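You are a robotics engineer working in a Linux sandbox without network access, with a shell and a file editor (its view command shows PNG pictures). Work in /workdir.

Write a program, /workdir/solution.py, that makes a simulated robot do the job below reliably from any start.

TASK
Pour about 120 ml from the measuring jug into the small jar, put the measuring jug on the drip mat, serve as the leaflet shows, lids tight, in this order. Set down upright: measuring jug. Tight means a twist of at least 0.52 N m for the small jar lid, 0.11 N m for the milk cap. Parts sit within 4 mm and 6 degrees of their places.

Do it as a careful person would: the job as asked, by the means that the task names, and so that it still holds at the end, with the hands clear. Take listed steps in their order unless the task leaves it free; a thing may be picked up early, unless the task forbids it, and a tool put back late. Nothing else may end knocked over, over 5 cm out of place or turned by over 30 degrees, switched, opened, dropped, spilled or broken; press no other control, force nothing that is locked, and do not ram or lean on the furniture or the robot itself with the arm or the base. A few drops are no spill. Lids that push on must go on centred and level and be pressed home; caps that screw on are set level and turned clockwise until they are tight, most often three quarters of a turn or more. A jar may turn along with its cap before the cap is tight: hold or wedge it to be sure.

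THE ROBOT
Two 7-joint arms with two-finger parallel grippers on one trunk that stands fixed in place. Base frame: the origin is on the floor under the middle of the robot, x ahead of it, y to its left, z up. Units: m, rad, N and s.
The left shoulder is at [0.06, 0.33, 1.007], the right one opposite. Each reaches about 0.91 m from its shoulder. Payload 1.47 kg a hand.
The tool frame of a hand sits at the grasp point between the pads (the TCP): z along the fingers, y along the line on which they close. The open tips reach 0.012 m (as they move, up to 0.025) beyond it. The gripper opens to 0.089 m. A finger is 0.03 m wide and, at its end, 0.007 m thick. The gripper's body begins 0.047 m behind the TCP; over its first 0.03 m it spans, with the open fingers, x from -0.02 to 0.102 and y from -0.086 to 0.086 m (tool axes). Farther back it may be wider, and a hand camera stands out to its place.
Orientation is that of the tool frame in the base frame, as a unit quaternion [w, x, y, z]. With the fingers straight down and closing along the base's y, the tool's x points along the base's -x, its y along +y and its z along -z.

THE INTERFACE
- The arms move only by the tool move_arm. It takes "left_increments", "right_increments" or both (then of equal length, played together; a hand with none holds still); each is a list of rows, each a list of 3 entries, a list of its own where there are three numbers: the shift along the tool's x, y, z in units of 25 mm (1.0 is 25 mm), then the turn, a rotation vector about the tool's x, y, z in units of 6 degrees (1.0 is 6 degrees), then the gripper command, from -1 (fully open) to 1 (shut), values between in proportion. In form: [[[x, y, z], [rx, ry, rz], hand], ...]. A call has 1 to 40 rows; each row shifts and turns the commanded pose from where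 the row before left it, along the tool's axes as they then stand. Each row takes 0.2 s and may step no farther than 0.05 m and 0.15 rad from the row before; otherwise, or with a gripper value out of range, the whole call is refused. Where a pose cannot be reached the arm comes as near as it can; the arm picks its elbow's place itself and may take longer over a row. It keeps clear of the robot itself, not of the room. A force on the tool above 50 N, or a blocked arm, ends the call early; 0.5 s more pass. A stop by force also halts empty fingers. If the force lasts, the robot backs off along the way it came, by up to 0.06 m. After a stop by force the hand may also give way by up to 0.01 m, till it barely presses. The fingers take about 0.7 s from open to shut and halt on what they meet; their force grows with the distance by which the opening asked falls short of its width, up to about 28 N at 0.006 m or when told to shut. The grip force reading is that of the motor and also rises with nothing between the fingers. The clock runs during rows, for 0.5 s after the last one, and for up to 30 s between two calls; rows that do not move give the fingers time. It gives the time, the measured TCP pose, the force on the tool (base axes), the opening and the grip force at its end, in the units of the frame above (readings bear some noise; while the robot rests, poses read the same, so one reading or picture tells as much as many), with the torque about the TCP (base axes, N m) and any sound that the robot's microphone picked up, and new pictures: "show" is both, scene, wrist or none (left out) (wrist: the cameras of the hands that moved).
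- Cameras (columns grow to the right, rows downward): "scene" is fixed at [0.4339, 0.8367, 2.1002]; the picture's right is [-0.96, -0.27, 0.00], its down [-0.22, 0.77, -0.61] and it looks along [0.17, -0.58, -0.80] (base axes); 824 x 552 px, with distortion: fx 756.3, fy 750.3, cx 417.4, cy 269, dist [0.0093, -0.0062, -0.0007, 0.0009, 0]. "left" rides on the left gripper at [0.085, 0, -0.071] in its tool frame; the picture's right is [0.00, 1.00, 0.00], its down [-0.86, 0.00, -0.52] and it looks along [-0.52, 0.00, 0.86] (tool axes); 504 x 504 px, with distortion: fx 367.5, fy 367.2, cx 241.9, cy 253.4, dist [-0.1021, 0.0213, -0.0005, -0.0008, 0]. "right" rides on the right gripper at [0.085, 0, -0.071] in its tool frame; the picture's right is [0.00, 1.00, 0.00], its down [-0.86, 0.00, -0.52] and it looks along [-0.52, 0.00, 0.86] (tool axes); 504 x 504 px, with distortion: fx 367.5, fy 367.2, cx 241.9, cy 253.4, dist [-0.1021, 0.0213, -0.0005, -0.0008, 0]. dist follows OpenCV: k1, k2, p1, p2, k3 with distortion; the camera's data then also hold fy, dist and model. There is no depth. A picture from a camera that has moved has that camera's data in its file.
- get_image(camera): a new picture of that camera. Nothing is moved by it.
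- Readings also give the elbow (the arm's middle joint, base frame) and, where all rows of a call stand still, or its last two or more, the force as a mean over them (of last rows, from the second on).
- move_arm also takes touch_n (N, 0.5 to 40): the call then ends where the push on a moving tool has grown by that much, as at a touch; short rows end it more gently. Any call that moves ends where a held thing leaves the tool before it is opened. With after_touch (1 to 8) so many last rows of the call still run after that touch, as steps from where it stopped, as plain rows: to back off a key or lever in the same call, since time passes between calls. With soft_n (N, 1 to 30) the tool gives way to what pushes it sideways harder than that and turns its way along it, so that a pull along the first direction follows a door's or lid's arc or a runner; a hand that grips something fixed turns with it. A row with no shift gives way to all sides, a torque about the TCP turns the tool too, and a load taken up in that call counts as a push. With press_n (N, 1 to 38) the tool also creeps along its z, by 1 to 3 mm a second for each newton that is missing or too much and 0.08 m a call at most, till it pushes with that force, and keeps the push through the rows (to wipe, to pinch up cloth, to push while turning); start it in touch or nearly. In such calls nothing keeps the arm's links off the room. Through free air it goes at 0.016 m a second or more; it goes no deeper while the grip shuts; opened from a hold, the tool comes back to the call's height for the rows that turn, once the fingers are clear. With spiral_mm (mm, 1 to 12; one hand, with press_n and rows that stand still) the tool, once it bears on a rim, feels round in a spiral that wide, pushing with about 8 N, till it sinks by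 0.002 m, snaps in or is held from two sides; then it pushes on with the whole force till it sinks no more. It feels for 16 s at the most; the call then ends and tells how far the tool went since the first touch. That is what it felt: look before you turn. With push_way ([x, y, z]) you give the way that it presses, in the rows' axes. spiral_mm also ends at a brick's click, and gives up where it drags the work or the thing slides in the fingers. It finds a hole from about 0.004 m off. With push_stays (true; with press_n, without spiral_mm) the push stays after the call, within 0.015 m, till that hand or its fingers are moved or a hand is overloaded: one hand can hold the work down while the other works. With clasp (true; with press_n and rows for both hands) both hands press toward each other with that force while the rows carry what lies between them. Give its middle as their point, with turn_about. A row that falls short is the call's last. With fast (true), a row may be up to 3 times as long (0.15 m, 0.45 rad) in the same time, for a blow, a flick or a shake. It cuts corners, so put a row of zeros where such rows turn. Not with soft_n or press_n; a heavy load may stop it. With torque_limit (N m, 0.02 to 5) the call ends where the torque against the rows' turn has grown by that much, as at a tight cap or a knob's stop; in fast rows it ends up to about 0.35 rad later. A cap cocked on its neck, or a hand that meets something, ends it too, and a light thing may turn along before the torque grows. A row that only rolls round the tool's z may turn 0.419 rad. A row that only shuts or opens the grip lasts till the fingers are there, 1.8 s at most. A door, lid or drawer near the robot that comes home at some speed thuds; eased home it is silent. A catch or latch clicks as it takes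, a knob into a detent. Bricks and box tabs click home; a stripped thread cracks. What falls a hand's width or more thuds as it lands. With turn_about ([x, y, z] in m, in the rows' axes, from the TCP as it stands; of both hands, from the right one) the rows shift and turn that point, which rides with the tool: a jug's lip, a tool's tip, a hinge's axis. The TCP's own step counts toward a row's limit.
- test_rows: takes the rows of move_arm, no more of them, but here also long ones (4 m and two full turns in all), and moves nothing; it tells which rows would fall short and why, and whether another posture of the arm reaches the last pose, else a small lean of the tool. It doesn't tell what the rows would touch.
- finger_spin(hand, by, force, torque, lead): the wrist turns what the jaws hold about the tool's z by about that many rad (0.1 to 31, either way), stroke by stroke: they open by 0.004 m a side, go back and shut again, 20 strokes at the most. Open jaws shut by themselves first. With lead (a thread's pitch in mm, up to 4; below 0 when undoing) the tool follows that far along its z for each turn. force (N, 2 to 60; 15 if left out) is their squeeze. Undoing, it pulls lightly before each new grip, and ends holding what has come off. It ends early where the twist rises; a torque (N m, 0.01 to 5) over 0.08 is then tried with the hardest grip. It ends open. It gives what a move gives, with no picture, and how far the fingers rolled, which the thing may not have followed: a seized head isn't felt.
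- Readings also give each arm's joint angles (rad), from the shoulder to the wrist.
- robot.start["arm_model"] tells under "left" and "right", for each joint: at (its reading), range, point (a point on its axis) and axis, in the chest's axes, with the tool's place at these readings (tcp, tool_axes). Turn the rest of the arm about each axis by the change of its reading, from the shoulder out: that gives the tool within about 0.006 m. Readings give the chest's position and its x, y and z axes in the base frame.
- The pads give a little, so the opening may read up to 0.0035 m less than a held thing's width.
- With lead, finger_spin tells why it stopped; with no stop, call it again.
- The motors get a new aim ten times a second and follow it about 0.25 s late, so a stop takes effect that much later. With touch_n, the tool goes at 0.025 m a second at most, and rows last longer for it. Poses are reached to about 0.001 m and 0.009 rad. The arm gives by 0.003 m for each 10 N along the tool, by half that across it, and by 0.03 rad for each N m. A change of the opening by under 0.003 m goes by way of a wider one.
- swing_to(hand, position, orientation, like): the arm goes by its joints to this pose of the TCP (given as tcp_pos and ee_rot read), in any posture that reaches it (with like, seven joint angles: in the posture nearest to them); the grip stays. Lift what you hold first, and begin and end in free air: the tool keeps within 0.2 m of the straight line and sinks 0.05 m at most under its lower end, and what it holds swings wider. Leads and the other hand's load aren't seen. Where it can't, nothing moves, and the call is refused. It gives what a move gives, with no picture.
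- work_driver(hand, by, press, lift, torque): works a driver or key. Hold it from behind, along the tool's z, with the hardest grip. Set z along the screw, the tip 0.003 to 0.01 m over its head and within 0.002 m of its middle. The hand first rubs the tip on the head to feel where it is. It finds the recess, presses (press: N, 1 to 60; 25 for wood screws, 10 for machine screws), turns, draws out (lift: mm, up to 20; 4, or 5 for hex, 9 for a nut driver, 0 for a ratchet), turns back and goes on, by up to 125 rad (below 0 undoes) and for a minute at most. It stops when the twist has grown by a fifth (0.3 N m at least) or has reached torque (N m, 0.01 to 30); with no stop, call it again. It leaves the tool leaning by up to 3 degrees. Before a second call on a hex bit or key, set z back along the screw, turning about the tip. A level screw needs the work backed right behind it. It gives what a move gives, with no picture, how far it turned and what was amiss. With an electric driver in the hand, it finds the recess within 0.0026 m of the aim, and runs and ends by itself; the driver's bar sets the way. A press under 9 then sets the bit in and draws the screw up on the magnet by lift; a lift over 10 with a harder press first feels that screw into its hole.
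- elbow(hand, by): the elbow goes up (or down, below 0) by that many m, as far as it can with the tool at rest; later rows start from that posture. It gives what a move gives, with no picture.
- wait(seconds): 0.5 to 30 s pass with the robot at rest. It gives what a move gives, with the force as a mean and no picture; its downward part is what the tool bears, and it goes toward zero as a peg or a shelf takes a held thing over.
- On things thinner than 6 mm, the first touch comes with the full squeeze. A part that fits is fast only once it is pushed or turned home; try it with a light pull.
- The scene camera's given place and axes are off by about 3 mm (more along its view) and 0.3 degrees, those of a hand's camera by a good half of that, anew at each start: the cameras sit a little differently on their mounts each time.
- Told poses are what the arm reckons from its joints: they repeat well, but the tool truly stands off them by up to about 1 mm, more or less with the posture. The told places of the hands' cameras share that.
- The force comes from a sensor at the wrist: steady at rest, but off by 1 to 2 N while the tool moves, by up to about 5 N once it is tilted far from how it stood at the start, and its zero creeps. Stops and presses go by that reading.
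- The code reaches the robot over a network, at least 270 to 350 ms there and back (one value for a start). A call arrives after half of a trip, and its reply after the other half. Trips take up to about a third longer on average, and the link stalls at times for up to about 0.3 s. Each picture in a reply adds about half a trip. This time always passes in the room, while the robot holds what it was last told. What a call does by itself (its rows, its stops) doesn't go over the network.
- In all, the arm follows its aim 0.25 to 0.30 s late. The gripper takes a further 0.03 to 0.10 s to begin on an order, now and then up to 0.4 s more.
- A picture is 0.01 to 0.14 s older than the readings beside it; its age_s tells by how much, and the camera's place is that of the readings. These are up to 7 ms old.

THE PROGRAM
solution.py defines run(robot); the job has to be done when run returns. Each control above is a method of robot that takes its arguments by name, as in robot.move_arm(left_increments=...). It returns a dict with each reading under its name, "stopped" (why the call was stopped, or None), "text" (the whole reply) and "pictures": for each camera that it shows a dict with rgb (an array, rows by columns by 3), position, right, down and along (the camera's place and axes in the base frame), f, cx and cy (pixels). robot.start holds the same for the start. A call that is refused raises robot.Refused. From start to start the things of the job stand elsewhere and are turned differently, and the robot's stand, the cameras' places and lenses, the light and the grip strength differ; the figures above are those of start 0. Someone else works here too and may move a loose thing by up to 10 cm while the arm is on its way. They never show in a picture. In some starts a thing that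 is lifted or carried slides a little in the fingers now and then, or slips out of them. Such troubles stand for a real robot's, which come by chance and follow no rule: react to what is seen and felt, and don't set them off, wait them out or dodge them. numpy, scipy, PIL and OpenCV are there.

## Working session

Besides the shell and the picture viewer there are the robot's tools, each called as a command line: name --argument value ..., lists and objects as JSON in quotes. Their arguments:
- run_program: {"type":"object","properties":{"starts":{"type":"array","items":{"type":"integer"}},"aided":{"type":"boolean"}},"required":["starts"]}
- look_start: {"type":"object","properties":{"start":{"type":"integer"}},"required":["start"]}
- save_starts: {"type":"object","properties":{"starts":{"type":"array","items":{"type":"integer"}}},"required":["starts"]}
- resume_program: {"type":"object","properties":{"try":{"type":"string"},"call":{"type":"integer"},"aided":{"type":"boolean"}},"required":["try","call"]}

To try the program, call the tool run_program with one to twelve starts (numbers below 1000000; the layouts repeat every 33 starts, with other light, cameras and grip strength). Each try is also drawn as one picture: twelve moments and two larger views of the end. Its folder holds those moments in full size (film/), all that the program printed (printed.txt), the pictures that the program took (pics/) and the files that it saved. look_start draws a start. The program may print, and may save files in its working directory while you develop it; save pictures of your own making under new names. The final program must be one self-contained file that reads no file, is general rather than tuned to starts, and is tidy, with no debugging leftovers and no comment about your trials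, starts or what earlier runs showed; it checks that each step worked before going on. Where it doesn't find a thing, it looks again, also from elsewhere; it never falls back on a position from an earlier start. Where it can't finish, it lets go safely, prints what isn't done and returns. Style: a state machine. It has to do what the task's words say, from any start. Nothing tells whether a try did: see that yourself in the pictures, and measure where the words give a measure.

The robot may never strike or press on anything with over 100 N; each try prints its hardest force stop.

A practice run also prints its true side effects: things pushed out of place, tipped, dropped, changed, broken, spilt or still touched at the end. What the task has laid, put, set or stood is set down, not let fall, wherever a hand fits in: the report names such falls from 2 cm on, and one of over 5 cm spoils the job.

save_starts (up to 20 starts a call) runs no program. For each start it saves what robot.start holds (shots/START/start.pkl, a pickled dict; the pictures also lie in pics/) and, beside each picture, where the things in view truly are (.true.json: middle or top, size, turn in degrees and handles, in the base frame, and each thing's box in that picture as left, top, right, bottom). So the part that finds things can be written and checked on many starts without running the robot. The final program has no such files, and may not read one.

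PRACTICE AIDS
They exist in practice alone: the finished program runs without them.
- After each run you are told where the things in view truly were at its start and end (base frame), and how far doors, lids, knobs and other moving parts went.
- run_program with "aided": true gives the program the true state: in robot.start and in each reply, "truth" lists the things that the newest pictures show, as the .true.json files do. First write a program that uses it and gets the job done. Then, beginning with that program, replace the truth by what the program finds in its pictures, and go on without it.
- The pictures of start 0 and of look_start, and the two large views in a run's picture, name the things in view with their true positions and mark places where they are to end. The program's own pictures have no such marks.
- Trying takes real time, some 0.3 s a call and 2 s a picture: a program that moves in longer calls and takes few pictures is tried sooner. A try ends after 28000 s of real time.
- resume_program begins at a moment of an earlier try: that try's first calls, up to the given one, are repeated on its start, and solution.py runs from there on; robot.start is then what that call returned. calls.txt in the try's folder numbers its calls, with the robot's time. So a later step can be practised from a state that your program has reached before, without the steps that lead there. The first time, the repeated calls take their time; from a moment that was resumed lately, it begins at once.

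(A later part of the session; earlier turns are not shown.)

```bash
cd /workdir && cat src/38_looks.py src/40_vision.py
```

```text
# ---------------------------------------------------------------------------------------- how things look

# Colours, against that of the counter: log red over green, log blue over green, log brightness.
WHITE, CREAM, GREY, BLACK = (-0.13, 0.22, 0.3), (-0.09, 0.15, 0.35), (-0.08, 0.19, -0.4), (-0.1, 0.2, -1.0)
RED, GREEN, BLUE, YELLOW = (0.92, 0.1, -1.0), (-1.19, -0.27, -0.65), (-0.81, 0.82, -0.35), (0.1, -0.7, -0.2)
ORANGE, BROWN, TEAK, BIRCH = (0.42, -0.55, -0.6), (0.15, 0.02, -0.85), (0.23, -0.22, -0.55), (0.12, -0.21, -0.25)
STEEL = (-0.04, 0.1, -0.25)


def pieces(corners, step):
    """Middles and spans of the pieces that a chain of straight lines falls into."""
    corners = np.array(corners, float)
    counts = np.ceil(norm(np.diff(corners, axis=0)) / step).astype(int)
    stops = np.concatenate([np.linspace(a, b, count, endpoint=False)
                            for a, b, count in zip(corners, corners[1:], counts)] + [corners[-1:]])
    return (stops[1:] + stops[:-1]) / 2, np.diff(stops, axis=0)


class Look:
    """The lines and colours that a thing shows; it is described in mm.

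    A line is a short piece of a cone's side: middle, span, radius (its sign picks the side) and slope.
    A patch is a piece of surface: middle, normal times area, and colour. The core is where the thing's
    main colour is found however it lies: height, extent along the base's x and y, and colour.
    """

    def __init__(self, step, core=None):
        self.step, self.core = step, core
        self.middle, self.extent = np.zeros(3), 0.0
        self.lines, self.patches = np.zeros((0, 8)), np.zeros((0, 9))
        self.profile, self.boxes = None, []

    def add_lines(self, middles, spans, radii, slopes):
        radii, slopes = np.broadcast_arrays(radii, slopes, middles[:, 0])[:2]
        for side in (1, -1) if radii.any() else (1,):
            rows = np.column_stack([middles * MM, spans * MM, side * radii * MM, slopes])
            self.lines = np.concatenate([self.lines, rows])
        self.middle = (self.lines[:, :3].min(0) + self.lines[:, :3].max(0)) / 2
        self.extent = (norm(self.lines[:, :3] - self.middle) + self.lines[:, 6]).max()
        return self

    def add_patches(self, middles, normals, colour):
        self.patches = np.concatenate([self.patches, np.hstack(np.broadcast_arrays(middles * MM, normals, colour))])
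        return self

    def wire(self, *corners, radius=0.0):
        return self.add_lines(*pieces(corners, self.step), radius, 0.0)

    def ring(self, radius, z, x=0.0, y=0.0):
        count = max(16, int(np.ceil(2 * np.pi * radius / min(self.step, 4))))
        return self.wire(*(x, y, z) + radius / np.cos(np.pi / count) * direction(np.linspace(0, 360, count + 1)))

    def oblong(self, left, right, near, far, z, corner=1.0):
        for y in near, far:
            self.wire((left + corner, y, z), (right - corner, y, z))
        for x in left, right:
            self.wire((x, near + corner, z), (x, far - corner, z))
        return self

    def box(self, left, right, half, low, high, colour, corner=1.0):
        self.boxes.append(slab(left, right, half, low, high))
        x, y = np.meshgrid((left + right) / 2 + spaced((right - left) / 2 - 8, 20), spaced(half - 8, 20))
        self.add_patches(np.column_stack([x.ravel(), y.ravel(), high + 0 * x.ravel()]), Z, colour)
        return self.oblong(left, right, -half, half, high, corner)

    def wall(self, *profile, colour=None):
        """A turned surface; its profile is a list of radii and heights, anticlockwise round the material."""
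        (radii, heights), (outward, upward) = (part.T for part in pieces(profile, self.step))
        steep = upward > 0
        self.add_lines(np.outer(heights[steep], Z), np.outer(upward[steep], Z), radii[steep],
                       outward[steep] / upward[steep])
        radial = direction(np.arange(0, 360, 30))
        for (radius, z), (out, up) in zip(*pieces(profile, 3 * self.step)) if colour else ():
            self.add_patches(radius * radial + z * Z, radius * (up * radial - out * Z), colour)
        return self

    def solid(self, *profile):
        """Makes a turned body opaque."""
        self.profile = np.array(profile).T * MM
        return self

    def contains(self, points, margin):
        inside = distance_to(self.boxes, points, 0.01) < margin
        if self.profile is not None:
            radii, heights = self.profile
            z = points[..., 2]
            inside |= ((norm(points[..., :2]) < np.interp(z, heights, radii) + margin)
                       & (z > heights[0] - margin) & (z < heights[-1] + margin))
        return inside


def closure(look, radius, low, colour):
    top = low + 14
    return (look.solid((radius, low), (radius, top - 1), (radius - 1, top)).ring(radius, low).ring(radius - 0.3, top - 0.3)
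            .wall((radius, low), (radius, top - 1), colour=colour).wall((radius - 2, top), (0, top), colour=colour))


def jar_handle(look):
    return look.wire((36, 0, 76), (50, 0, 76), (57.5, 0, 68), (57.5, 0, 30), (50, 0, 22), (36, 0, 22), radius=5.5)


def jug_handle(look):
    return look.wire((46, 0, 112), (62, 0, 112), (69, 0, 102), (69, 0, 38), radius=5)


def glass_jar(look):
    return jar_handle(look).wall((32, 4), (32, 77)).ring(31.3, 0.7)


def serving_board():
    look = Look(5, (26, 116, 300, TEAK)).box(-150, 150, 58, 0, 26, TEAK).oblong(14, 66, -43.45, -37.15, 26)
    for part, diameter in (JAR, 66.5), (BOTTLE, 42), (VIAL, 30), (STRAW, 13.5), (STIRRER, 9.5):
        look.ring(diameter / 2, 26, *PLACES[part][1][:2, 3] / MM)
    return look


LOOKS = {
    BOARD: serving_board(),
    HOLDER: Look(6, (8, 64, 440, WHITE)).box(-220, 220, 32, 0, 8, WHITE).box(150, 218, 16, 8, 30, WHITE)
    .box(52, 113, 9, 8, 18, WHITE),
    MAT: Look(5, (4, 110, 110, RED)).box(-55, 55, 55, 0, 6, RED, corner=10),
    JUG: jug_handle(Look(4, (20, 60, 60, GREY))).wall((33, 2), (36, 34), colour=GREY).wall((36, 34), (42.5, 116))
    .ring(32.7, 0.3).ring(44.3, 121),
    CLOSED_JAR: closure(glass_jar(Look(4, (100, 56, 56, GREEN))), 32, 91, GREEN),
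    JAR: glass_jar(Look(4)).wall((28.5, 88), (28.5, 101)).ring(28.5, 102).ring(25.7, 102).ring(32, 78),
    LID: closure(Look(3, (10, 56, 56, GREEN)), 32, 0, GREEN).ring(29.5, 0),
    CAP: closure(Look(2.5, (10, 28, 28, BLUE)), 17, 0, BLUE).ring(14, 0),
    BOTTLE: Look(2.5, (22, 32, 32, CREAM)).solid((20, 0), (20, 47), (13, 59), (12.6, 74))
    .wall((20, 2), (20, 47), (13, 59), colour=CREAM).wall((12.6, 61), (12.6, 74), colour=WHITE)
    .ring(19.5, 0.5).ring(12.4, 74).ring(9, 74),
    VIAL: Look(2.5, (16, 22, 22, ORANGE)).solid((14, 0), (14, 45), (11.6, 52), (11.6, 62))
    .wall((14, 1), (14, 44), colour=ORANGE).wall((14, 45), (11.6, 52), (11.6, 62), colour=WHITE)
    .ring(13.7, 0.3).ring(14, 45).ring(11.4, 62).ring(8.3, 62),
    CORK: Look(2, (13, 18, 18, BROWN)).solid((7.5, 0), (7.5, 8.9), (12, 9), (12, 21)).wall((7.5, 0), (7.5, 9))
    .wall((7.5, 9), (12, 9), (12, 21), (0, 21), colour=BROWN).ring(7.3, 0).ring(11.8, 9.1).ring(11.7, 20.7),
    COLLAR: Look(2.5, (14, 34, 34, YELLOW)).solid((19, 0), (19, 18)).wall((19, 0), (19, 18), (8, 18), colour=YELLOW)
    .ring(19, 0).ring(18.7, 17.7).ring(6.5, 18),
    STRAW: Look(4, (6, 10, 10, STEEL)).solid((6, 0), (6, 160)).wall((6, 0), (6, 160), colour=STEEL)
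    .ring(6, 0).ring(5.2, 160),
    STIRRER: Look(3, (5, 8, 8, BIRCH)).solid((4, 0), (4, 129), (7, 131), (7, 150)).wall((4, 0), (4, 128), colour=BIRCH)
    .wall((7, 132), (7, 148), colour=BIRCH).ring(4, 0).ring(6.6, 149.6),
    TAG: Look(2.5, (5, 40, 40, BLACK)).box(-25, 25, 2.5, 0, 46, BLACK).oblong(-25, 25, -2.5, 2.5, 0)}
for corner_x, corner_y in itertools.product((-25, 25), (-2.5, 2.5)):
    LOOKS[TAG].wire((corner_x, corner_y, 1), (corner_x, corner_y, 45))
    LOOKS[TAG].add_patches(np.array([(corner_x / 2, corner_y, z) for z in (8, 20)]), corner_y * Y, BLACK)
HANDLES = {JUG: jug_handle(Look(4)), JAR: jar_handle(Look(4)), CLOSED_JAR: jar_handle(Look(4))}
# The outline of the wide open fingers, in the tool frame.
FINGERS = Look(2)
for mirror, ends in itertools.product((1, -1), [
        ((9.7, 45, 11.8), (-12.3, 45, 11.8)), ((-15.5, 45, 7.3), (-15.5, 45, -17.7)),
        ((13.7, 47.5, 12.6), (13.7, 52, 12.6)), ((13.7, 53.35, 9.3), (13.7, 53.35, 2.3))]):
    FINGERS.wire(*np.array(ends) * (1, mirror, 1))


# ------------------------------------------------------------------------------------------------- vision

STRAY = 0.13
CERTAIN, LIKELY = 0.62, 0.4
RAY = np.cumsum(np.minimum(1.5 * 1.25 ** np.arange(40), 5)) * MM
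# Two convex pieces of a finger, by their corners: half its breadth, out from the pad, back from the tip (mm).
FINGER_PIECES = [[(15.5, 0, 0), (15.5, 8, 0), (15.5, 0, 40), (15.5, 14, 40), (8, 15, 9)],
                 [(18, 3, 38), (12, 21, 32), (14, 40, 62), (18, 3, 50)]]


def sample(image, pixels):
    """An image's values at pixel positions; zero outside of it."""
    flat = pixels.reshape(-1, 2).astype(np.float32)
    sheet = np.zeros((len(flat) // 256 + 1, 256, 2), np.float32)
    sheet.reshape(-1, 2)[:len(flat)] = flat
    values = cv2.remap(image, sheet, None, cv2.INTER_LINEAR)
    return values.reshape((-1,) + image.shape[2:])[:len(flat)].reshape(pixels.shape[:-1] + image.shape[2:])


def blurred(image, sigma):
    return cv2.GaussianBlur(image, (0, 0), sigma)


class Picture:
    """A camera's picture, with its edges, its colours, and the parts of it that the robot itself covers."""

    def __init__(self, data, camera):
        self.axes, self.eye = camera[:3, :3].T, origin(camera)
        self.focal = np.array([data["f"], data.get("fy", data["f"])])
        self.centre = np.array([data["cx"], data["cy"]]) - 0.5
        self.distortion = data.get("dist", np.zeros(5))
        self.rgb = np.asarray(data["rgb"], np.float32)
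        self.tones = np.log(blurred(self.rgb, 1.2) + 6) @ np.array([[1, 0, 1 / 3], [-1, -1, 1 / 3], [0, 1, 1 / 3]], "f")
        self.counter_tone = None
        smooth = blurred(self.rgb, 0.7)
        self.slopes = [cv2.Sobel(smooth, -1, dx, 1 - dx, scale=1 / 8) for dx in (1, 0)]
        gx, gy = self.slopes
        xx, xy, yy = (blurred((a * b).sum(2), 0.8) for a, b in ((gx, gx), (gx, gy), (gy, gy)))
        self.faint = (3 * np.percentile(xx + yy, 30) + (blurred(self.rgb.mean(2), 3) / 50) ** 2).astype("f")
        self.edges = blurred(np.dstack([xx - yy, 2 * xy]) / (xx + yy + self.faint)[..., None], 1.2)
        self.free_depth = np.full(self.rgb.shape[:2], 9, np.float32)

    def project(self, points):
        local = (points - self.eye) @ self.axes.T
        depth = np.maximum(local[..., 2], 1e-3)
        x, y = np.clip(local[..., 0] / depth, -3, 3), np.clip(local[..., 1] / depth, -3, 3)
        k1, k2, p1, p2, k3 = self.distortion
        r = np.minimum(x * x + y * y, 1.5)
        gain = 1 + r * (k1 + r * (k2 + r * k3)) + 2 * (p1 * y + p2 * x)
        return np.stack([x * gain + p2 * r, y * gain + p1 * r], -1) * self.focal + self.centre

    def depth(self, points):
        return (points - self.eye) @ self.axes[2]

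    def shows(self, points):
        depth = self.depth(points)
        return (depth > 0.03) & (depth < sample(self.free_depth, np.round(self.project(points))))

    def cover_balls(self, centres, radii):
        depths, pixels = self.depth(centres), self.project(centres)
        for i in np.argsort(-depths):
            if depths[i] > radii[i]:
                cv2.circle(self.free_depth, pixels[i].astype(int).tolist(), int(self.focal[0] * radii[i] / depths[i]) + 2,
                           float(depths[i] - radii[i]), -1)

    def cover_fingers(self, tool, width):
        for side, piece in itertools.product((-1, 1), FINGER_PIECES):
            corners = [(sign * half * MM, side * (width / 2 + out * MM), tip_reach(width) - back * MM)
                       for half, out, back in piece for sign in (-1, 1)]
            if piece is FINGER_PIECES[1]:
                corners += [(x, side * y, -0.06) for x in (-0.02, 0.02) for y in (0.012, 0.07)]
            hull = cv2.convexHull(self.project(apply(tool, corners)).astype(np.int32))
            cv2.fillConvexPoly(self.free_depth, hull, 0)
            cv2.polylines(self.free_depth, [hull], True, 0, 5)

    def likeness(self, points, colours):
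        """How well the picture's colours at points agree with the given ones, which glare may have paled."""
        colours = np.asarray(colours)
        miss = sample(self.tones, self.project(points)) - self.counter_tone - colours
        paling = (np.array(WHITE) - colours) * (0.5, 0.5, 0)
        share = np.clip((miss * paling).sum(-1) / ((paling ** 2).sum(-1) + 1e-6), -0.3, 1)
        miss = miss - share[..., None] * paling
        tolerance = 0.06 + 0.15 * norm(colours[..., :2])
        return np.exp(-0.5 * ((norm(miss[..., :2]) / tolerance) ** 2 + (miss[..., 2] / 0.5) ** 2))


class Outline:
    """The lines and patches of a thing that a picture would show if the thing had a given pose."""

    def __init__(self, look, pose, picture, others):
        self.picture = picture
        eye = apply(inverse(pose), picture.eye)
        middles, spans, radii, slopes = np.split(look.lines, [3, 6, 7], 1)
        axes = unit(spans)
        along = ((eye - middles) * axes).sum(1, keepdims=True)
        toward = eye - middles - along * axes
        cosine = (abs(radii) + slopes * along) / np.maximum(norm(toward), 1e-9)[:, None]
        sine = np.sign(radii) * np.sqrt(np.maximum(1 - cosine ** 2, 0))
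        outward = cosine * unit(toward) + sine * np.cross(axes, unit(toward))
        spots, normals, colours = np.split(look.patches, 3, 1)
        areas = (normals * unit(eye - spots)).sum(1) - 0.25 * norm(normals)
        points = np.concatenate([middles + abs(radii) * outward, spots])
        seen = np.concatenate([abs(cosine[:, 0]) < 1, areas > 0]) & picture.shows(apply(pose, points))
        rays = points[seen, None] + unit(eye - points[seen])[:, None] * RAY[:, None]
        hidden = look.contains(rays, -0.0003)
        for other, place in others:
            a, b = apply(pose, look.middle) - picture.eye, apply(place, other.middle) - picture.eye
            if len(rays) and norm(unit(a) - unit(b)) < look.extent / norm(a) + other.extent / norm(b):
                hidden |= other.contains(apply(inverse(place) @ pose, rays), 0.0)
        seen[seen] = ~hidden.any(1)
        points, lines, patches = apply(pose, points), seen[:len(middles)], seen[len(middles):]
        self.points, self.spots = points[:len(middles)][lines], points[len(middles):][patches]
        self.colours, self.areas = colours[patches], areas[patches] / (areas[patches].sum() + 1e-9)
        spans = (spans + slopes * outward * norm(spans)[:, None])[lines] @ pose[:3, :3].T
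        strokes = picture.project(self.points + spans / 2) - picture.project(self.points - spans / 2)
        self.lengths, self.normals = norm(strokes), unit(strokes[:, ::-1] * (1, -1))

    def on_edges(self, shifts):
        """The share of the lines that run near edges, for each shift of the thing."""
        nx, ny = self.normals.T
        wanted = np.column_stack([nx * nx - ny * ny, 2 * nx * ny]) * self.lengths[:, None] / (self.lengths.sum() + 1e-9)
        return (sample(self.picture.edges, self.picture.project(self.points + shifts[:, None])) * wanted).sum((1, 2))

    def in_colour(self, shifts=np.zeros(3)):
        """The share of the patches that have their colour, for each shift of the thing."""
        if not len(self.spots):
            return 0.5
        return self.picture.likeness(self.spots + shifts[..., None, :], self.colours) @ self.areas

    def closeness(self):
        """The share of the lines that lie right on edges, once a small error of the camera's aim is allowed for."""
        misses, clarity = self.misses(2.5)
        weighted = self.normals.T * clarity * self.lengths
        aim = np.linalg.solve(weighted @ self.normals + 0.1 * self.lengths.sum() * np.eye(2), weighted @ misses)
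        return np.average(clarity * np.exp(-((misses - self.normals @ aim) / 1.5) ** 2), weights=self.lengths)

    def misses(self, reach):
        """For each line, how many pixels off the best edge within reach is, and how clear that edge is."""
        picture, steps = self.picture, np.arange(-reach - 1, reach + 1.1, 0.5)
        pixels = picture.project(self.points)
        across = pixels[:, None] + steps[:, None] * self.normals[:, None]
        along = (self.normals[:, ::-1] * (1, -1) * np.clip(self.lengths / 3, 0.7, 2)[:, None])[:, None]
        gx, gy = (sum(sample(slope, across + k * along) for k in (-1, 0, 1)) / 3 for slope in picture.slopes)
        nx, ny = self.normals.T[:, :, None, None]
        strength, skew = norm(gx * nx + gy * ny), norm(gx * ny - gy * nx)
        before, here, after = strength[:, :-2], strength[:, 1:-1], strength[:, 2:]
        peaks = here * ((here >= before) & (here > after) & (here > 1.5 * skew[:, 1:-1]))
        best = np.arange(len(pixels)), np.argmax(np.sqrt(peaks) * np.exp(-(steps[1:-1] / reach) ** 2), 1)
        fraction = (after - before)[best] / np.maximum(2 * (2 * here - before - after)[best], 1e-6)
        clarity = peaks[best] ** 2 / (peaks[best] ** 2 + sample(picture.faint, pixels) + 1e-6)
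        return steps[1:-1][best[1]] + 0.5 * np.clip(fraction, -0.5, 0.5), clarity

    def rates(self, pivot):
        """How many pixels each line moves across itself as the thing shifts, and as it turns about a point."""
        pixels = self.picture.project(self.points)
        shifts = np.stack([((self.picture.project(self.points + 1e-5 * axis) - pixels) * self.normals).sum(1) / 1e-5
                           for axis in (X, Y, Z)], 1)
        return np.hstack([shifts, np.cross(self.points - pivot, shifts)])


class Freedom:
    """How far a pose may be off: shifts (mm) along, and turns (degrees) about, the axes of a frame."""

    def __init__(self, shifts, turns, axes=np.eye(3), pivot=None):
        both = np.kron(np.eye(2), axes)
        self.stiffness = both @ np.diag(np.concatenate([np.array(shifts) * MM, np.radians(turns)]) ** -2) @ both.T
        self.pivot = pivot


RESTING = Freedom((30, 30, 0.3), (0.15, 0.15, 20))
LEANING = Freedom((30, 30, 6), (15, 15, 20))


class Match:
    """How well pictures bear out a pose of a thing."""

    def __init__(self, pose, outlines):
        self.pose = pose
        lengths = np.array([outline.lengths.sum() for outline in outlines])
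        lines, colours = np.array([(outline.closeness(), outline.in_colour()) for outline in outlines]).reshape(-1, 2).T
        self.length = lengths.sum()
        self.lines, self.colours = lines @ lengths / (self.length + 20), colours @ lengths / (self.length + 20)
        self.quality = 0.7 * self.lines + 0.3 * self.colours
        self.evidence = (self.quality - 0.3) * np.sqrt(self.length)


class Finder:
    """Fits the pose of one look to a set of pictures; others lists the looks and poses of what may hide it."""

    def __init__(self, look, pictures, others=()):
        self.look, self.pictures, self.others = look, pictures, others

    def outlines(self, pose):
        outlines = [Outline(self.look, pose, picture, self.others) for picture in self.pictures]
        return [outline for outline in outlines if outline.lengths.sum() > 1]

    def match(self, pose):
        return Match(pose, self.outlines(pose))

    def scan(self, poses, shifts):
        """The poses, each moved by the shift that suits it best; the likeliest first."""
        found = []
        for pose in poses:
            total, length = np.zeros(len(shifts)), 20
            for outline in self.outlines(pose):
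                merit = 0.75 * outline.on_edges(shifts) + 0.25 * outline.in_colour(shifts) - 0.2
                total += merit * outline.lengths.sum()
                length += outline.lengths.sum()
            found.append((total.max() / np.sqrt(length), shifted(pose, shifts[np.argmax(total)])))
        return [pose for _, pose in sorted(found, key=lambda entry: -entry[0])]

    def refine(self, pose, freedom=RESTING, expected=None, reaches=(5, 4, 3, 2.5, 2)):
        """Draws the outline onto the pictures' edges, by least squares."""
        expected = pose if expected is None else expected
        anchor = self.look.middle if freedom.pivot is None else apply(inverse(expected), freedom.pivot)
        for reach in reaches:
            outlines, pivot = self.outlines(pose), apply(pose, anchor)
            if not outlines:
                break
            misses, clarity = np.hstack([outline.misses(reach) for outline in outlines])
            rates = np.concatenate([outline.rates(pivot) for outline in outlines])
            trust = clarity * np.concatenate([outline.lengths for outline in outlines]) / 8
            drift = np.concatenate([pivot - apply(expected, anchor), expected[:3, :3] @ turn_between(expected, pose)])
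            step = np.zeros(6)
            for scale in reach, reach / 2, reach / 3:
                weighted = rates.T * trust / (1 + ((misses - rates @ step) / scale) ** 2)
                step = np.linalg.solve(weighted @ rates + freedom.stiffness,
                                       weighted @ misses - freedom.stiffness @ drift)
            pose = shifted(turned(pose, step[3:], np.degrees(norm(step[3:])), pivot), step[:3])
        return self.match(pose)


def patch_of(reach, step, across=X, along=Y):
    """Shifts that fill a disc."""
    return np.array([a * across + b * along for a, b in itertools.product(spaced(reach, step), repeat=2)
                     if np.hypot(a, b) < reach + step / 2])
```

```bash
cd /workdir && cat src/42_eyes.py src/45_skills.py
```

```text
def camera_pose(data):
    pose = frame(data["position"])
    pose[:3, :3] = np.transpose([data["right"], data["down"], data["along"]])
    return pose


def floor_under(point, thing):
    """The height of what a thing would rest on at a point."""
    heights = [COUNTER]
    for flat, top in (MAT, MAT_FLOOR), (HOLDER, 0.008), (BOARD, BOARD.height):
        if thing not in FLAT and flat.pose is not None:
            if distance_to(flat.blocks()[:1], np.array([point[0], point[1], COUNTER + MM])) < 0:
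                heights.append(COUNTER + top)
    return max(heights)


def stances(thing, point):
    """The poses in which a thing can rest at a point."""
    foot = np.array([point[0], point[1], floor_under(point, thing)])
    if thing in FLAT:
        return [frame(foot, turn - 90) for turn in spaced(45 if thing is MAT else 15, 6 if thing is MAT else 1.5)]
    poses = [] if thing in (STRAW, STIRRER, TAG) else [frame(foot)]
    if thing in (LID, CAP, CORK):
        poses.append(turned(frame(foot + thing.height * Z), X, 180))
    if thing in (BOTTLE, VIAL, CAP, CORK, STRAW, STIRRER, TAG):
        lying = turned(frame(Z * (0.0025 if thing is TAG else thing.radius)), X, 90) @ frame(-Z * thing.height / 2)
        poses += [frame(foot, yaw) @ lying for yaw in range(0, 360, 15 if thing.height < 0.1 else 4)]
    return poses


class Eyes:
    """Takes pictures and finds things in them."""

    def __init__(self, robot, arms):
        self.robot, self.arms = robot, arms
        self.mounts = {arm: inverse(arm.pose) @ camera_pose(robot.start["pictures"][arm.name]) for arm in arms}
        self.mount_errors = {arm: [] for arm in arms}
        self.counter_tones = {arm: [] for arm in arms + [None]}
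        self.room = None

    def shoot(self, arm=None):
        """A new picture by a hand's camera, or by the scene camera."""
        name = arm.name if arm else "scene"
        if arm:
            arm.settle()
        return self.develop(self.robot.get_image(camera=name)["pictures"][name], arm)

    def develop(self, data, arm=None):
        picture = Picture(data, arm.pose @ self.mounts[arm] if arm else camera_pose(data))
        if arm:
            self.correct_mount(arm, picture)
        outlines = [other.outline() for other in self.arms if other is not arm]
        picture.cover_balls(*(np.concatenate(part) for part in zip(*outlines)))
        if arm:
            picture.cover_fingers(arm.pose, arm.width)
        self.balance(picture, self.counter_tones[arm])
        return picture

    def correct_mount(self, arm, picture):
        """Where the open fingers appear tells how the camera sits on its mount."""
        errors = self.mount_errors[arm]
        if arm.width > OPEN - 0.0007 and len(errors) < 5:
            finder = Finder(FINGERS, [picture])
            guesses = [shifted(arm.pose, picture.axes[2] * depth) for depth in spaced(0.004, 0.002)]
            guess = finder.scan(guesses, patch_of(0.006, 0.0007, *picture.axes[:2]))[0]
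            match = finder.refine(guess, Freedom((3, 3, 3), (0.01, 0.01, 0.01)), arm.pose)
            if match.lines > 0.3:
                errors.append(origin(inverse(arm.pose) @ match.pose))
        if errors:
            picture.eye -= arm.pose[:3, :3] @ np.median(errors, 0)

    def balance(self, picture, known):
        """Colours are judged against that of the bare counter."""
        room = self.room or Room(WORKSPACE)
        points = room.grid(0.02, 0.02).reshape(-1, 3)
        points = points[picture.shows(points) & (distance_to(room.clutter(), points) > 0.02)]
        if len(points) > 100 or not known:
            known.append(np.median(sample(picture.tones, picture.project(points)), 0))
        picture.counter_tone = np.median(known, 0)

    def finder(self, thing, pictures, look=None):
        poses = {other: other.pose for other in THINGS if other.pose is not None}
        poses.update({arm.held: arm.pose @ arm.hold for arm in self.arms if arm.held})
        return Finder(look or LOOKS[thing], pictures,
                      [(LOOKS[other], pose) for other, pose in poses.items() if other is not thing])

    def blobs(self, thing, pictures, near):
        """Points of the counter where the pictures show a thing's main colour, the clearest first."""
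        room, step = self.room or Room(WORKSPACE), 0.004
        height, size_x, size_y, colour = LOOKS[thing].core
        points = room.grid(step, -0.02) + height * MM * Z
        seen = [picture.shows(points) for picture in pictures]
        votes = sum(shown * picture.likeness(points, colour) for shown, picture in zip(seen, pictures))
        votes = (votes + 0.1) / (sum(seen) + 0.5)
        size = np.array([size_y, size_x]) * MM / step
        inner, outer = (cv2.blur(votes, tuple(np.ceil(span).astype(int).tolist())) for span in (size, size + 6))
        score = inner - 0.8 * outer
        if self.room:
            score[distance_to(room.clutter(thing), points) < 0] = 0
        if near is not None:
            score[norm((points - near)[..., :2]) > STRAY] = 0
        found, least = [], max(0.35 * score.max(), 0.02)
        while len(found) < 5 and score.max() > least:
            found.append(points.reshape(-1, 3)[np.argmax(score)])
            score[norm(points - found[-1]) < 0.035] = 0
        return found

    def find(self, thing, pictures, near=None):
        """Searches the counter, or the part of it round a point, for a thing; returns the best match or None."""
        matches = []
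        for point in self.blobs(thing, pictures, near) if LOOKS[thing].core else near + patch_of(STRAY, 0.035):
            views = sorted((picture for picture in pictures if picture.shows(point + patch_of(0.02, 0.02)).any()
                            or thing in FLAT), key=lambda picture: norm(picture.eye - point) / picture.focal[0])
            finder = self.finder(thing, views[:4])
            shifts = patch_of(0.04, 0.004) if thing.extent > 0.075 and LOOKS[thing].core else patch_of(0.025, 0.0025)
            for pose in finder.scan(stances(thing, point), shifts)[:3]:
                rise = floor_under(apply(pose, LOOKS[thing].middle), thing) - floor_under(point, thing)
                matches.append((finder.refine(shifted(pose, rise * Z)), finder))
            if max(match.quality for match, _ in matches) > CERTAIN:
                break
        if not matches:
            return None
        match, finder = max(matches, key=lambda entry: entry[0].evidence)
        if thing in HANDLES:
            match = finder.refine(self.find_handle(thing, match.pose, pictures).pose)
        elif thing not in FLAT:
            leaning = finder.refine(match.pose, LEANING, reaches=(7, 6, 5, 4, 3, 3, 2.5, 2))
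            if leaning.quality > match.quality + 0.04 and abs(lean_of(leaning.pose) - lean_of(match.pose)) > 5:
                match = leaning
        return match

    def find_handle(self, thing, pose, pictures):
        """The best match of a thing's handle among all the ways it could point."""
        finder = self.finder(thing, [picture for picture in pictures if picture.shows(origin(pose) + 0.06 * Z)],
                             HANDLES[thing])
        finder.others.append((LOOKS[thing], pose))
        return max((finder.match(pose @ frame(yaw=yaw)) for yaw in range(0, 360, 2)),
                   key=lambda match: (match.lines - 0.05) * np.sqrt(match.length))

# ------------------------------------------------------------------------------------------------- skills

APPROACH, HOVER = 0.06, 0.045
CAMERA_PLACE, CAMERA_PITCH = np.array([0.085, 0, -0.071]), 31


class Choice:
    """A planned way to pick a thing up."""

    def __init__(self, arm, thing, grasp, plan, cost):
        self.arm, self.thing, self.grasp, self.plan, self.cost = arm, thing, grasp, plan, cost


def cheapest(options):
    return sorted(options, key=lambda option: option.cost)


class Skills:
    """Looking, picking, placing and screwing. Each skill checks its outcome and raises Setback if it is amiss."""

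    def __init__(self, robot):
        self.robot = robot
        readings = dict(robot.start)
        self.left, self.right = self.arms = [Arm(robot, name, readings) for name in ("left", "right")]
        self.left.other, self.right.other = self.right, self.left
        self.eyes = Eyes(robot, self.arms)
        self.room = None
        self.rests = {}

    # Getting about

    def rest(self, arm):
        """The posture in which an arm waits beside the robot."""
        if arm not in self.rests:
            side = arm.model.side
            postures = arm.model.solve(tool_pose((0.2, 0.62 * side, 1.22), 50 * side, 90)[None])[0]
            self.rests[arm] = postures[np.argmin(arm.model.strain(postures) + abs(postures[:, [2, 4]]).sum(1))]
        return self.rests[arm]

    def resting(self, arm):
        return arm.outline(self.rest(arm), hand_balls([OPEN]))

    def travel(self, arm, posture):
        upright = None
        if arm.held and lean_of(arm.pose @ arm.hold) < 10 and lean_of(arm.model.tool(posture) @ arm.hold) < 10:
            upright = (arm.hold[:3, 2], 22 if arm.held in (JUG, JAR) else 50)
        return arm.travel(posture, self.room.blocks(arm.held), upright)

    def park(self, arm):
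        if abs(arm.posture - self.rest(arm)).max() > 0.25 and not self.travel(arm, self.rest(arm)):
            raise Setback(f"the {arm.name} arm found no way back")

    def go(self, arm, plans, purpose):
        """Takes the arm to the beginning of the first plan that it can get to."""
        for plan in plans[:6]:
            if self.travel(arm, plan.first):
                self.check_grip(arm)
                return plan
        raise Setback(f"the {arm.name} arm found no way to {purpose}")

    # Looking

    def view_plans(self, arm, point, distance, slope, heading=None):
        """Plans that point the hand's camera at a point, looking down by slope and along heading if it can."""
        eye = CAMERA_PLACE + distance * spin(-np.radians(CAMERA_PITCH) * Y) @ Z
        strokes, costs = [], []
        for way, extra in itertools.product(ALL_ROUND, (0, -15, 15)):
            for tool in (tool_pose(point, way, slope + extra - CAMERA_PITCH),
                         tool_pose(point, way + 180, 180 - slope - extra - CAMERA_PITCH)):
                strokes.append([tool @ frame(-eye)])
                costs.append(abs(extra) / 15 + (0 if heading is None else abs(wrap(way - heading)) / 40))
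        return arm.rate(strokes, hand_balls([OPEN]), self.room.blocks(), costs, self.resting(arm.other), breadth=30)

    def view(self, arm, point, distance, slope=60, heading=None):
        self.go(arm, self.view_plans(arm, point, distance, slope, heading), "a viewpoint")
        return self.eyes.shoot(arm)

    def sight(self, arm, thing, picture):
        """Brings a thing's pose up to date from a close picture."""
        before = thing.pose
        thing.pose = self.eyes.track(thing, [picture], before)
        if norm(origin(thing.pose) - origin(before)) > 0.012 or norm(turn_between(before, thing.pose)) > 0.25:
            raise Setback(f"the {thing.name} has moved")

    # Picking and placing

    def grasp_plans(self, arm, poses, options, blocks, near=None):
        """For each grasp that the arm can make on a thing at one of the poses, the best plan to come and lift it."""
        pairs = list(itertools.product(options, poses))
        pairs = [(grasp, pose @ grasp.tool) for grasp, pose in pairs if abs((pose @ grasp.tool)[2, 1]) < 0.15]
        if not pairs:
            return {}
        strokes = [[backed(tool, APPROACH), tool, shifted(tool, HOVER * Z)] for _, tool in pairs]
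        hand = hand_balls([options[0].opening, options[0].width])
        plans = arm.rate(strokes, hand, blocks, [grasp.cost / 2 for grasp, _ in pairs], self.resting(arm.other), near,
                         breadth=100)
        return {pairs[plan.index][0]: plan for plan in plans[::-1]}

    def choices(self, thing, targets, options=None, arms=None, but=()):
        """Ways to pick a thing up so that it can be put at one of the targets, the best first."""
        blocks, found = self.room.blocks(thing, *but), []
        for arm in arms or self.arms:
            picks = self.grasp_plans(arm, thing.alike([thing.pose]), options or GRASPS[thing], blocks)
            places = self.grasp_plans(arm, thing.alike(targets), list(picks), blocks)
            found += [Choice(arm, thing, grasp, picks[grasp], picks[grasp].cost + places[grasp].cost
                             + 0.3 * abs(picks[grasp].last - places[grasp].last).max()) for grasp in places]
        return cheapest(found)

    def close_on(self, arm, thing, grasp, tool):
        """From the beginning of a stroke: has a last look at a thing, moves in and shuts the fingers on it."""
        arm.grip(grasp.opening)
        aim = inverse(thing.pose) @ tool
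        self.sight(arm, thing, self.eyes.shoot(arm))
        tool = thing.pose @ aim
        arm.move(backed(tool, 0.04))
        arm.move(tool, step=0.008)
        self.squeeze(arm, thing, grasp)

    def squeeze(self, arm, thing, grasp):
        arm.grip(0)
        if not -0.005 < arm.width - grasp.width < 0.004:
            width = arm.width
            arm.grip(grasp.opening)
            raise Setback(f"the fingers shut to {width / MM:.0f} mm on the {thing.name}")

    def pick(self, choices, thing):
        """Picks a thing up in the first of the ways that the arm can get to; returns the arm."""
        for choice in choices[:6]:
            arm = choice.arm
            self.park(arm.other)
            if self.travel(arm, choice.plan.first):
                self.close_on(arm, thing, choice.grasp, choice.plan.stroke[1])
                self.lift(arm, thing, choice.grasp)
                return arm
        raise Setback(f"no hand can get at the {thing.name}")

    def lift(self, arm, thing, grasp):
        arm.held, arm.hold, arm.grasp = thing, inverse(arm.pose) @ thing.pose, grasp
        arm.hold[1, 3] = 0
        arm.move(shifted(arm.pose, HOVER * Z), step=0.009)
        self.check_grip(arm)

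    @staticmethod
    def check_grip(arm):
        if arm.held and arm.width < max(arm.grasp.width - 0.008, arm.grasp.width / 2):
            raise Setback(f"the {arm.held.name} slipped out of the fingers")

    def lower(self, arm, goal, force=4.0):
        """Lowers the tool until what it holds bears on something; tells how far above the goal that is."""
        for _ in range(4):
            before = arm.pose[2, 3]
            reply = arm.probe(shifted(arm.pose, (goal[2, 3] - 0.004 - before) * Z), step=0.003, touch_n=force)
            short = arm.pose[2, 3] - goal[2, 3]
            if not reply["stopped"] or short < 0.001 or before - arm.pose[2, 3] < 0.001:
                break
        self.check_grip(arm)
        return short

    def release(self, arm):
        """Lets go of what the hand holds and draws back from it."""
        thing, pose = arm.held, arm.pose @ arm.hold
        arm.grip(arm.grasp.opening)
        thing.pose = frame(origin(pose), yaw_of(pose)) if lean_of(pose) < 8 else pose
        arm.held = None
        arm.move(backed(arm.pose, APPROACH), step=0.012)

    def hover(self, arm, targets, but=()):
        """Brings the held thing over one of the targets; returns that target and a picture from there."""
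        thing = arm.held
        targets = thing.alike(targets)
        tools = [target @ inverse(arm.hold) for target in targets]
        plans = arm.rate([[shifted(tool, HOVER * Z), tool, backed(tool, APPROACH)] for tool in tools],
                         hand_balls([arm.grasp.opening, arm.grasp.width]), self.room.blocks(thing, *but))
        plan = self.go(arm, plans, f"put the {thing.name} down")
        picture = self.eyes.shoot(arm)
        arm.hold = self.eyes.in_hand(arm, picture)
        return targets[plan.index], picture

    def set_down(self, arm, targets):
        """Stands the held thing at one of the targets."""
        thing = arm.held
        target, _ = self.hover(arm, targets)
        goal = target @ inverse(arm.hold)
        arm.move(shifted(goal, 0.015 * Z), step=0.01)
        if self.lower(arm, goal) > 0.01:
            raise Setback(f"the {thing.name} met something on its way down")
        self.release(arm)
        self.sight(arm, thing, self.eyes.shoot(arm))

    def insert(self, arm):
        """Lowers the held part into its place in the leaflet's picture, and keeps hold of it."""
        part = arm.held
        base, place = PLACES[part]
        target, picture = self.hover(arm, [base.pose @ place], [] if base is BOARD else [base])
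        place = inverse(base.pose) @ target
        self.sight(arm, base, picture)
        goal = base.pose @ place @ inverse(arm.hold)
        depth = base.height - place[2, 3]
        for _ in range(2):
            arm.move(shifted(goal, (depth + 0.005) * Z), step=0.008)
        allowance = 0.0025 + PROUD.get(part, 0)
        if self.lower(arm, goal) > allowance:
            arm.stay(3, press_n=5, spiral_mm=4, push_way=(-arm.pose[2, :3]).tolist())
            if self.lower(arm, goal) > allowance:
                raise Setback(f"the {part.name} did not go into its place")

    # Screwing

    def twist_plans(self, arm, lid, seat, sense, but, other=None):
        """Plans to grip a lid on its seat and turn it (sense 1: anticlockwise) as far as the arm can in one go."""
        options = list(itertools.product(TWISTS[lid], ALL_ROUND))
        found = []
        for sweep, cost in ((200, 0), (120, 0.5), (70, 1.5), (35, 4)):
            if found and found[0].cost < cost + 1:
                break
            strokes = [[seat @ frame(yaw=yaw + sense * angle) @ grasp.tool for angle in np.linspace(0, sweep, 6)]
                       for grasp, yaw in options]
            plans = arm.rate([[shifted(stroke[0], 0.035 * Z)] + stroke for stroke in strokes],
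                             hand_balls([TWISTS[lid][0].opening]), self.room.blocks(lid, *but),
                             [grasp.cost + cost for grasp, _ in options], other, breadth=40)
            for plan in plans:
                plan.grasp, plan.sweep = options[plan.index][0], sense * sweep
            found = cheapest(found + plans)
        return found

    @staticmethod
    def swivel(arm, centre, angle, pace, **options):
        """Turns the tool about the vertical through a point, by pace degrees a row."""
        pose, count = arm.pose, int(np.ceil(abs(angle) / pace))
        up = pose[2, :3]
        if "press_n" in options:
            options["push_way"] = (-up).tolist()
        pivot = apply(inverse(pose), (centre[0], centre[1], pose[2, 3]))
        return arm.play([[[0, 0, 0], (up * angle / count / 6).tolist(), arm.command()]] * count,
                        turn_about=pivot.tolist(), **options)

    def hold_plans(self, place, sense, yaws=ALL_ROUND):
        """Ways for the right hand to hold the jar by its handle while the left one turns the lid, the best first."""
        options = list(itertools.product(JAR_BY_HANDLE, yaws))
        tools = [frame(place, yaw) @ grasp.tool for grasp, yaw in options]
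        blocks = self.room.blocks(CLOSED_JAR) + [post(place, 0.055, place[2] + 0.135, place[2] + 0.4)]
        hand = hand_balls([JAR_BY_HANDLE[0].opening, JAR_BY_HANDLE[0].width])
        found = []
        for plan in self.right.rate([[backed(tool, APPROACH), tool] for tool in tools], hand, blocks,
                                    [grasp.cost for grasp, _ in options], self.resting(self.left))[:8]:
            if found and found[0].cost < plan.cost + 2.5:
                break
            holding = self.right.outline(plan.last, hand_balls([JAR_BY_HANDLE[0].width]))
            twists = self.twist_plans(self.left, LID, frame(place) @ PLACES[LID][1], sense, [CLOSED_JAR], holding)
            if twists:
                plan.grasp, plan.yaw = options[plan.index]
                plan.cost += twists[0].cost
                found = cheapest(found + [plan])
        return found
```

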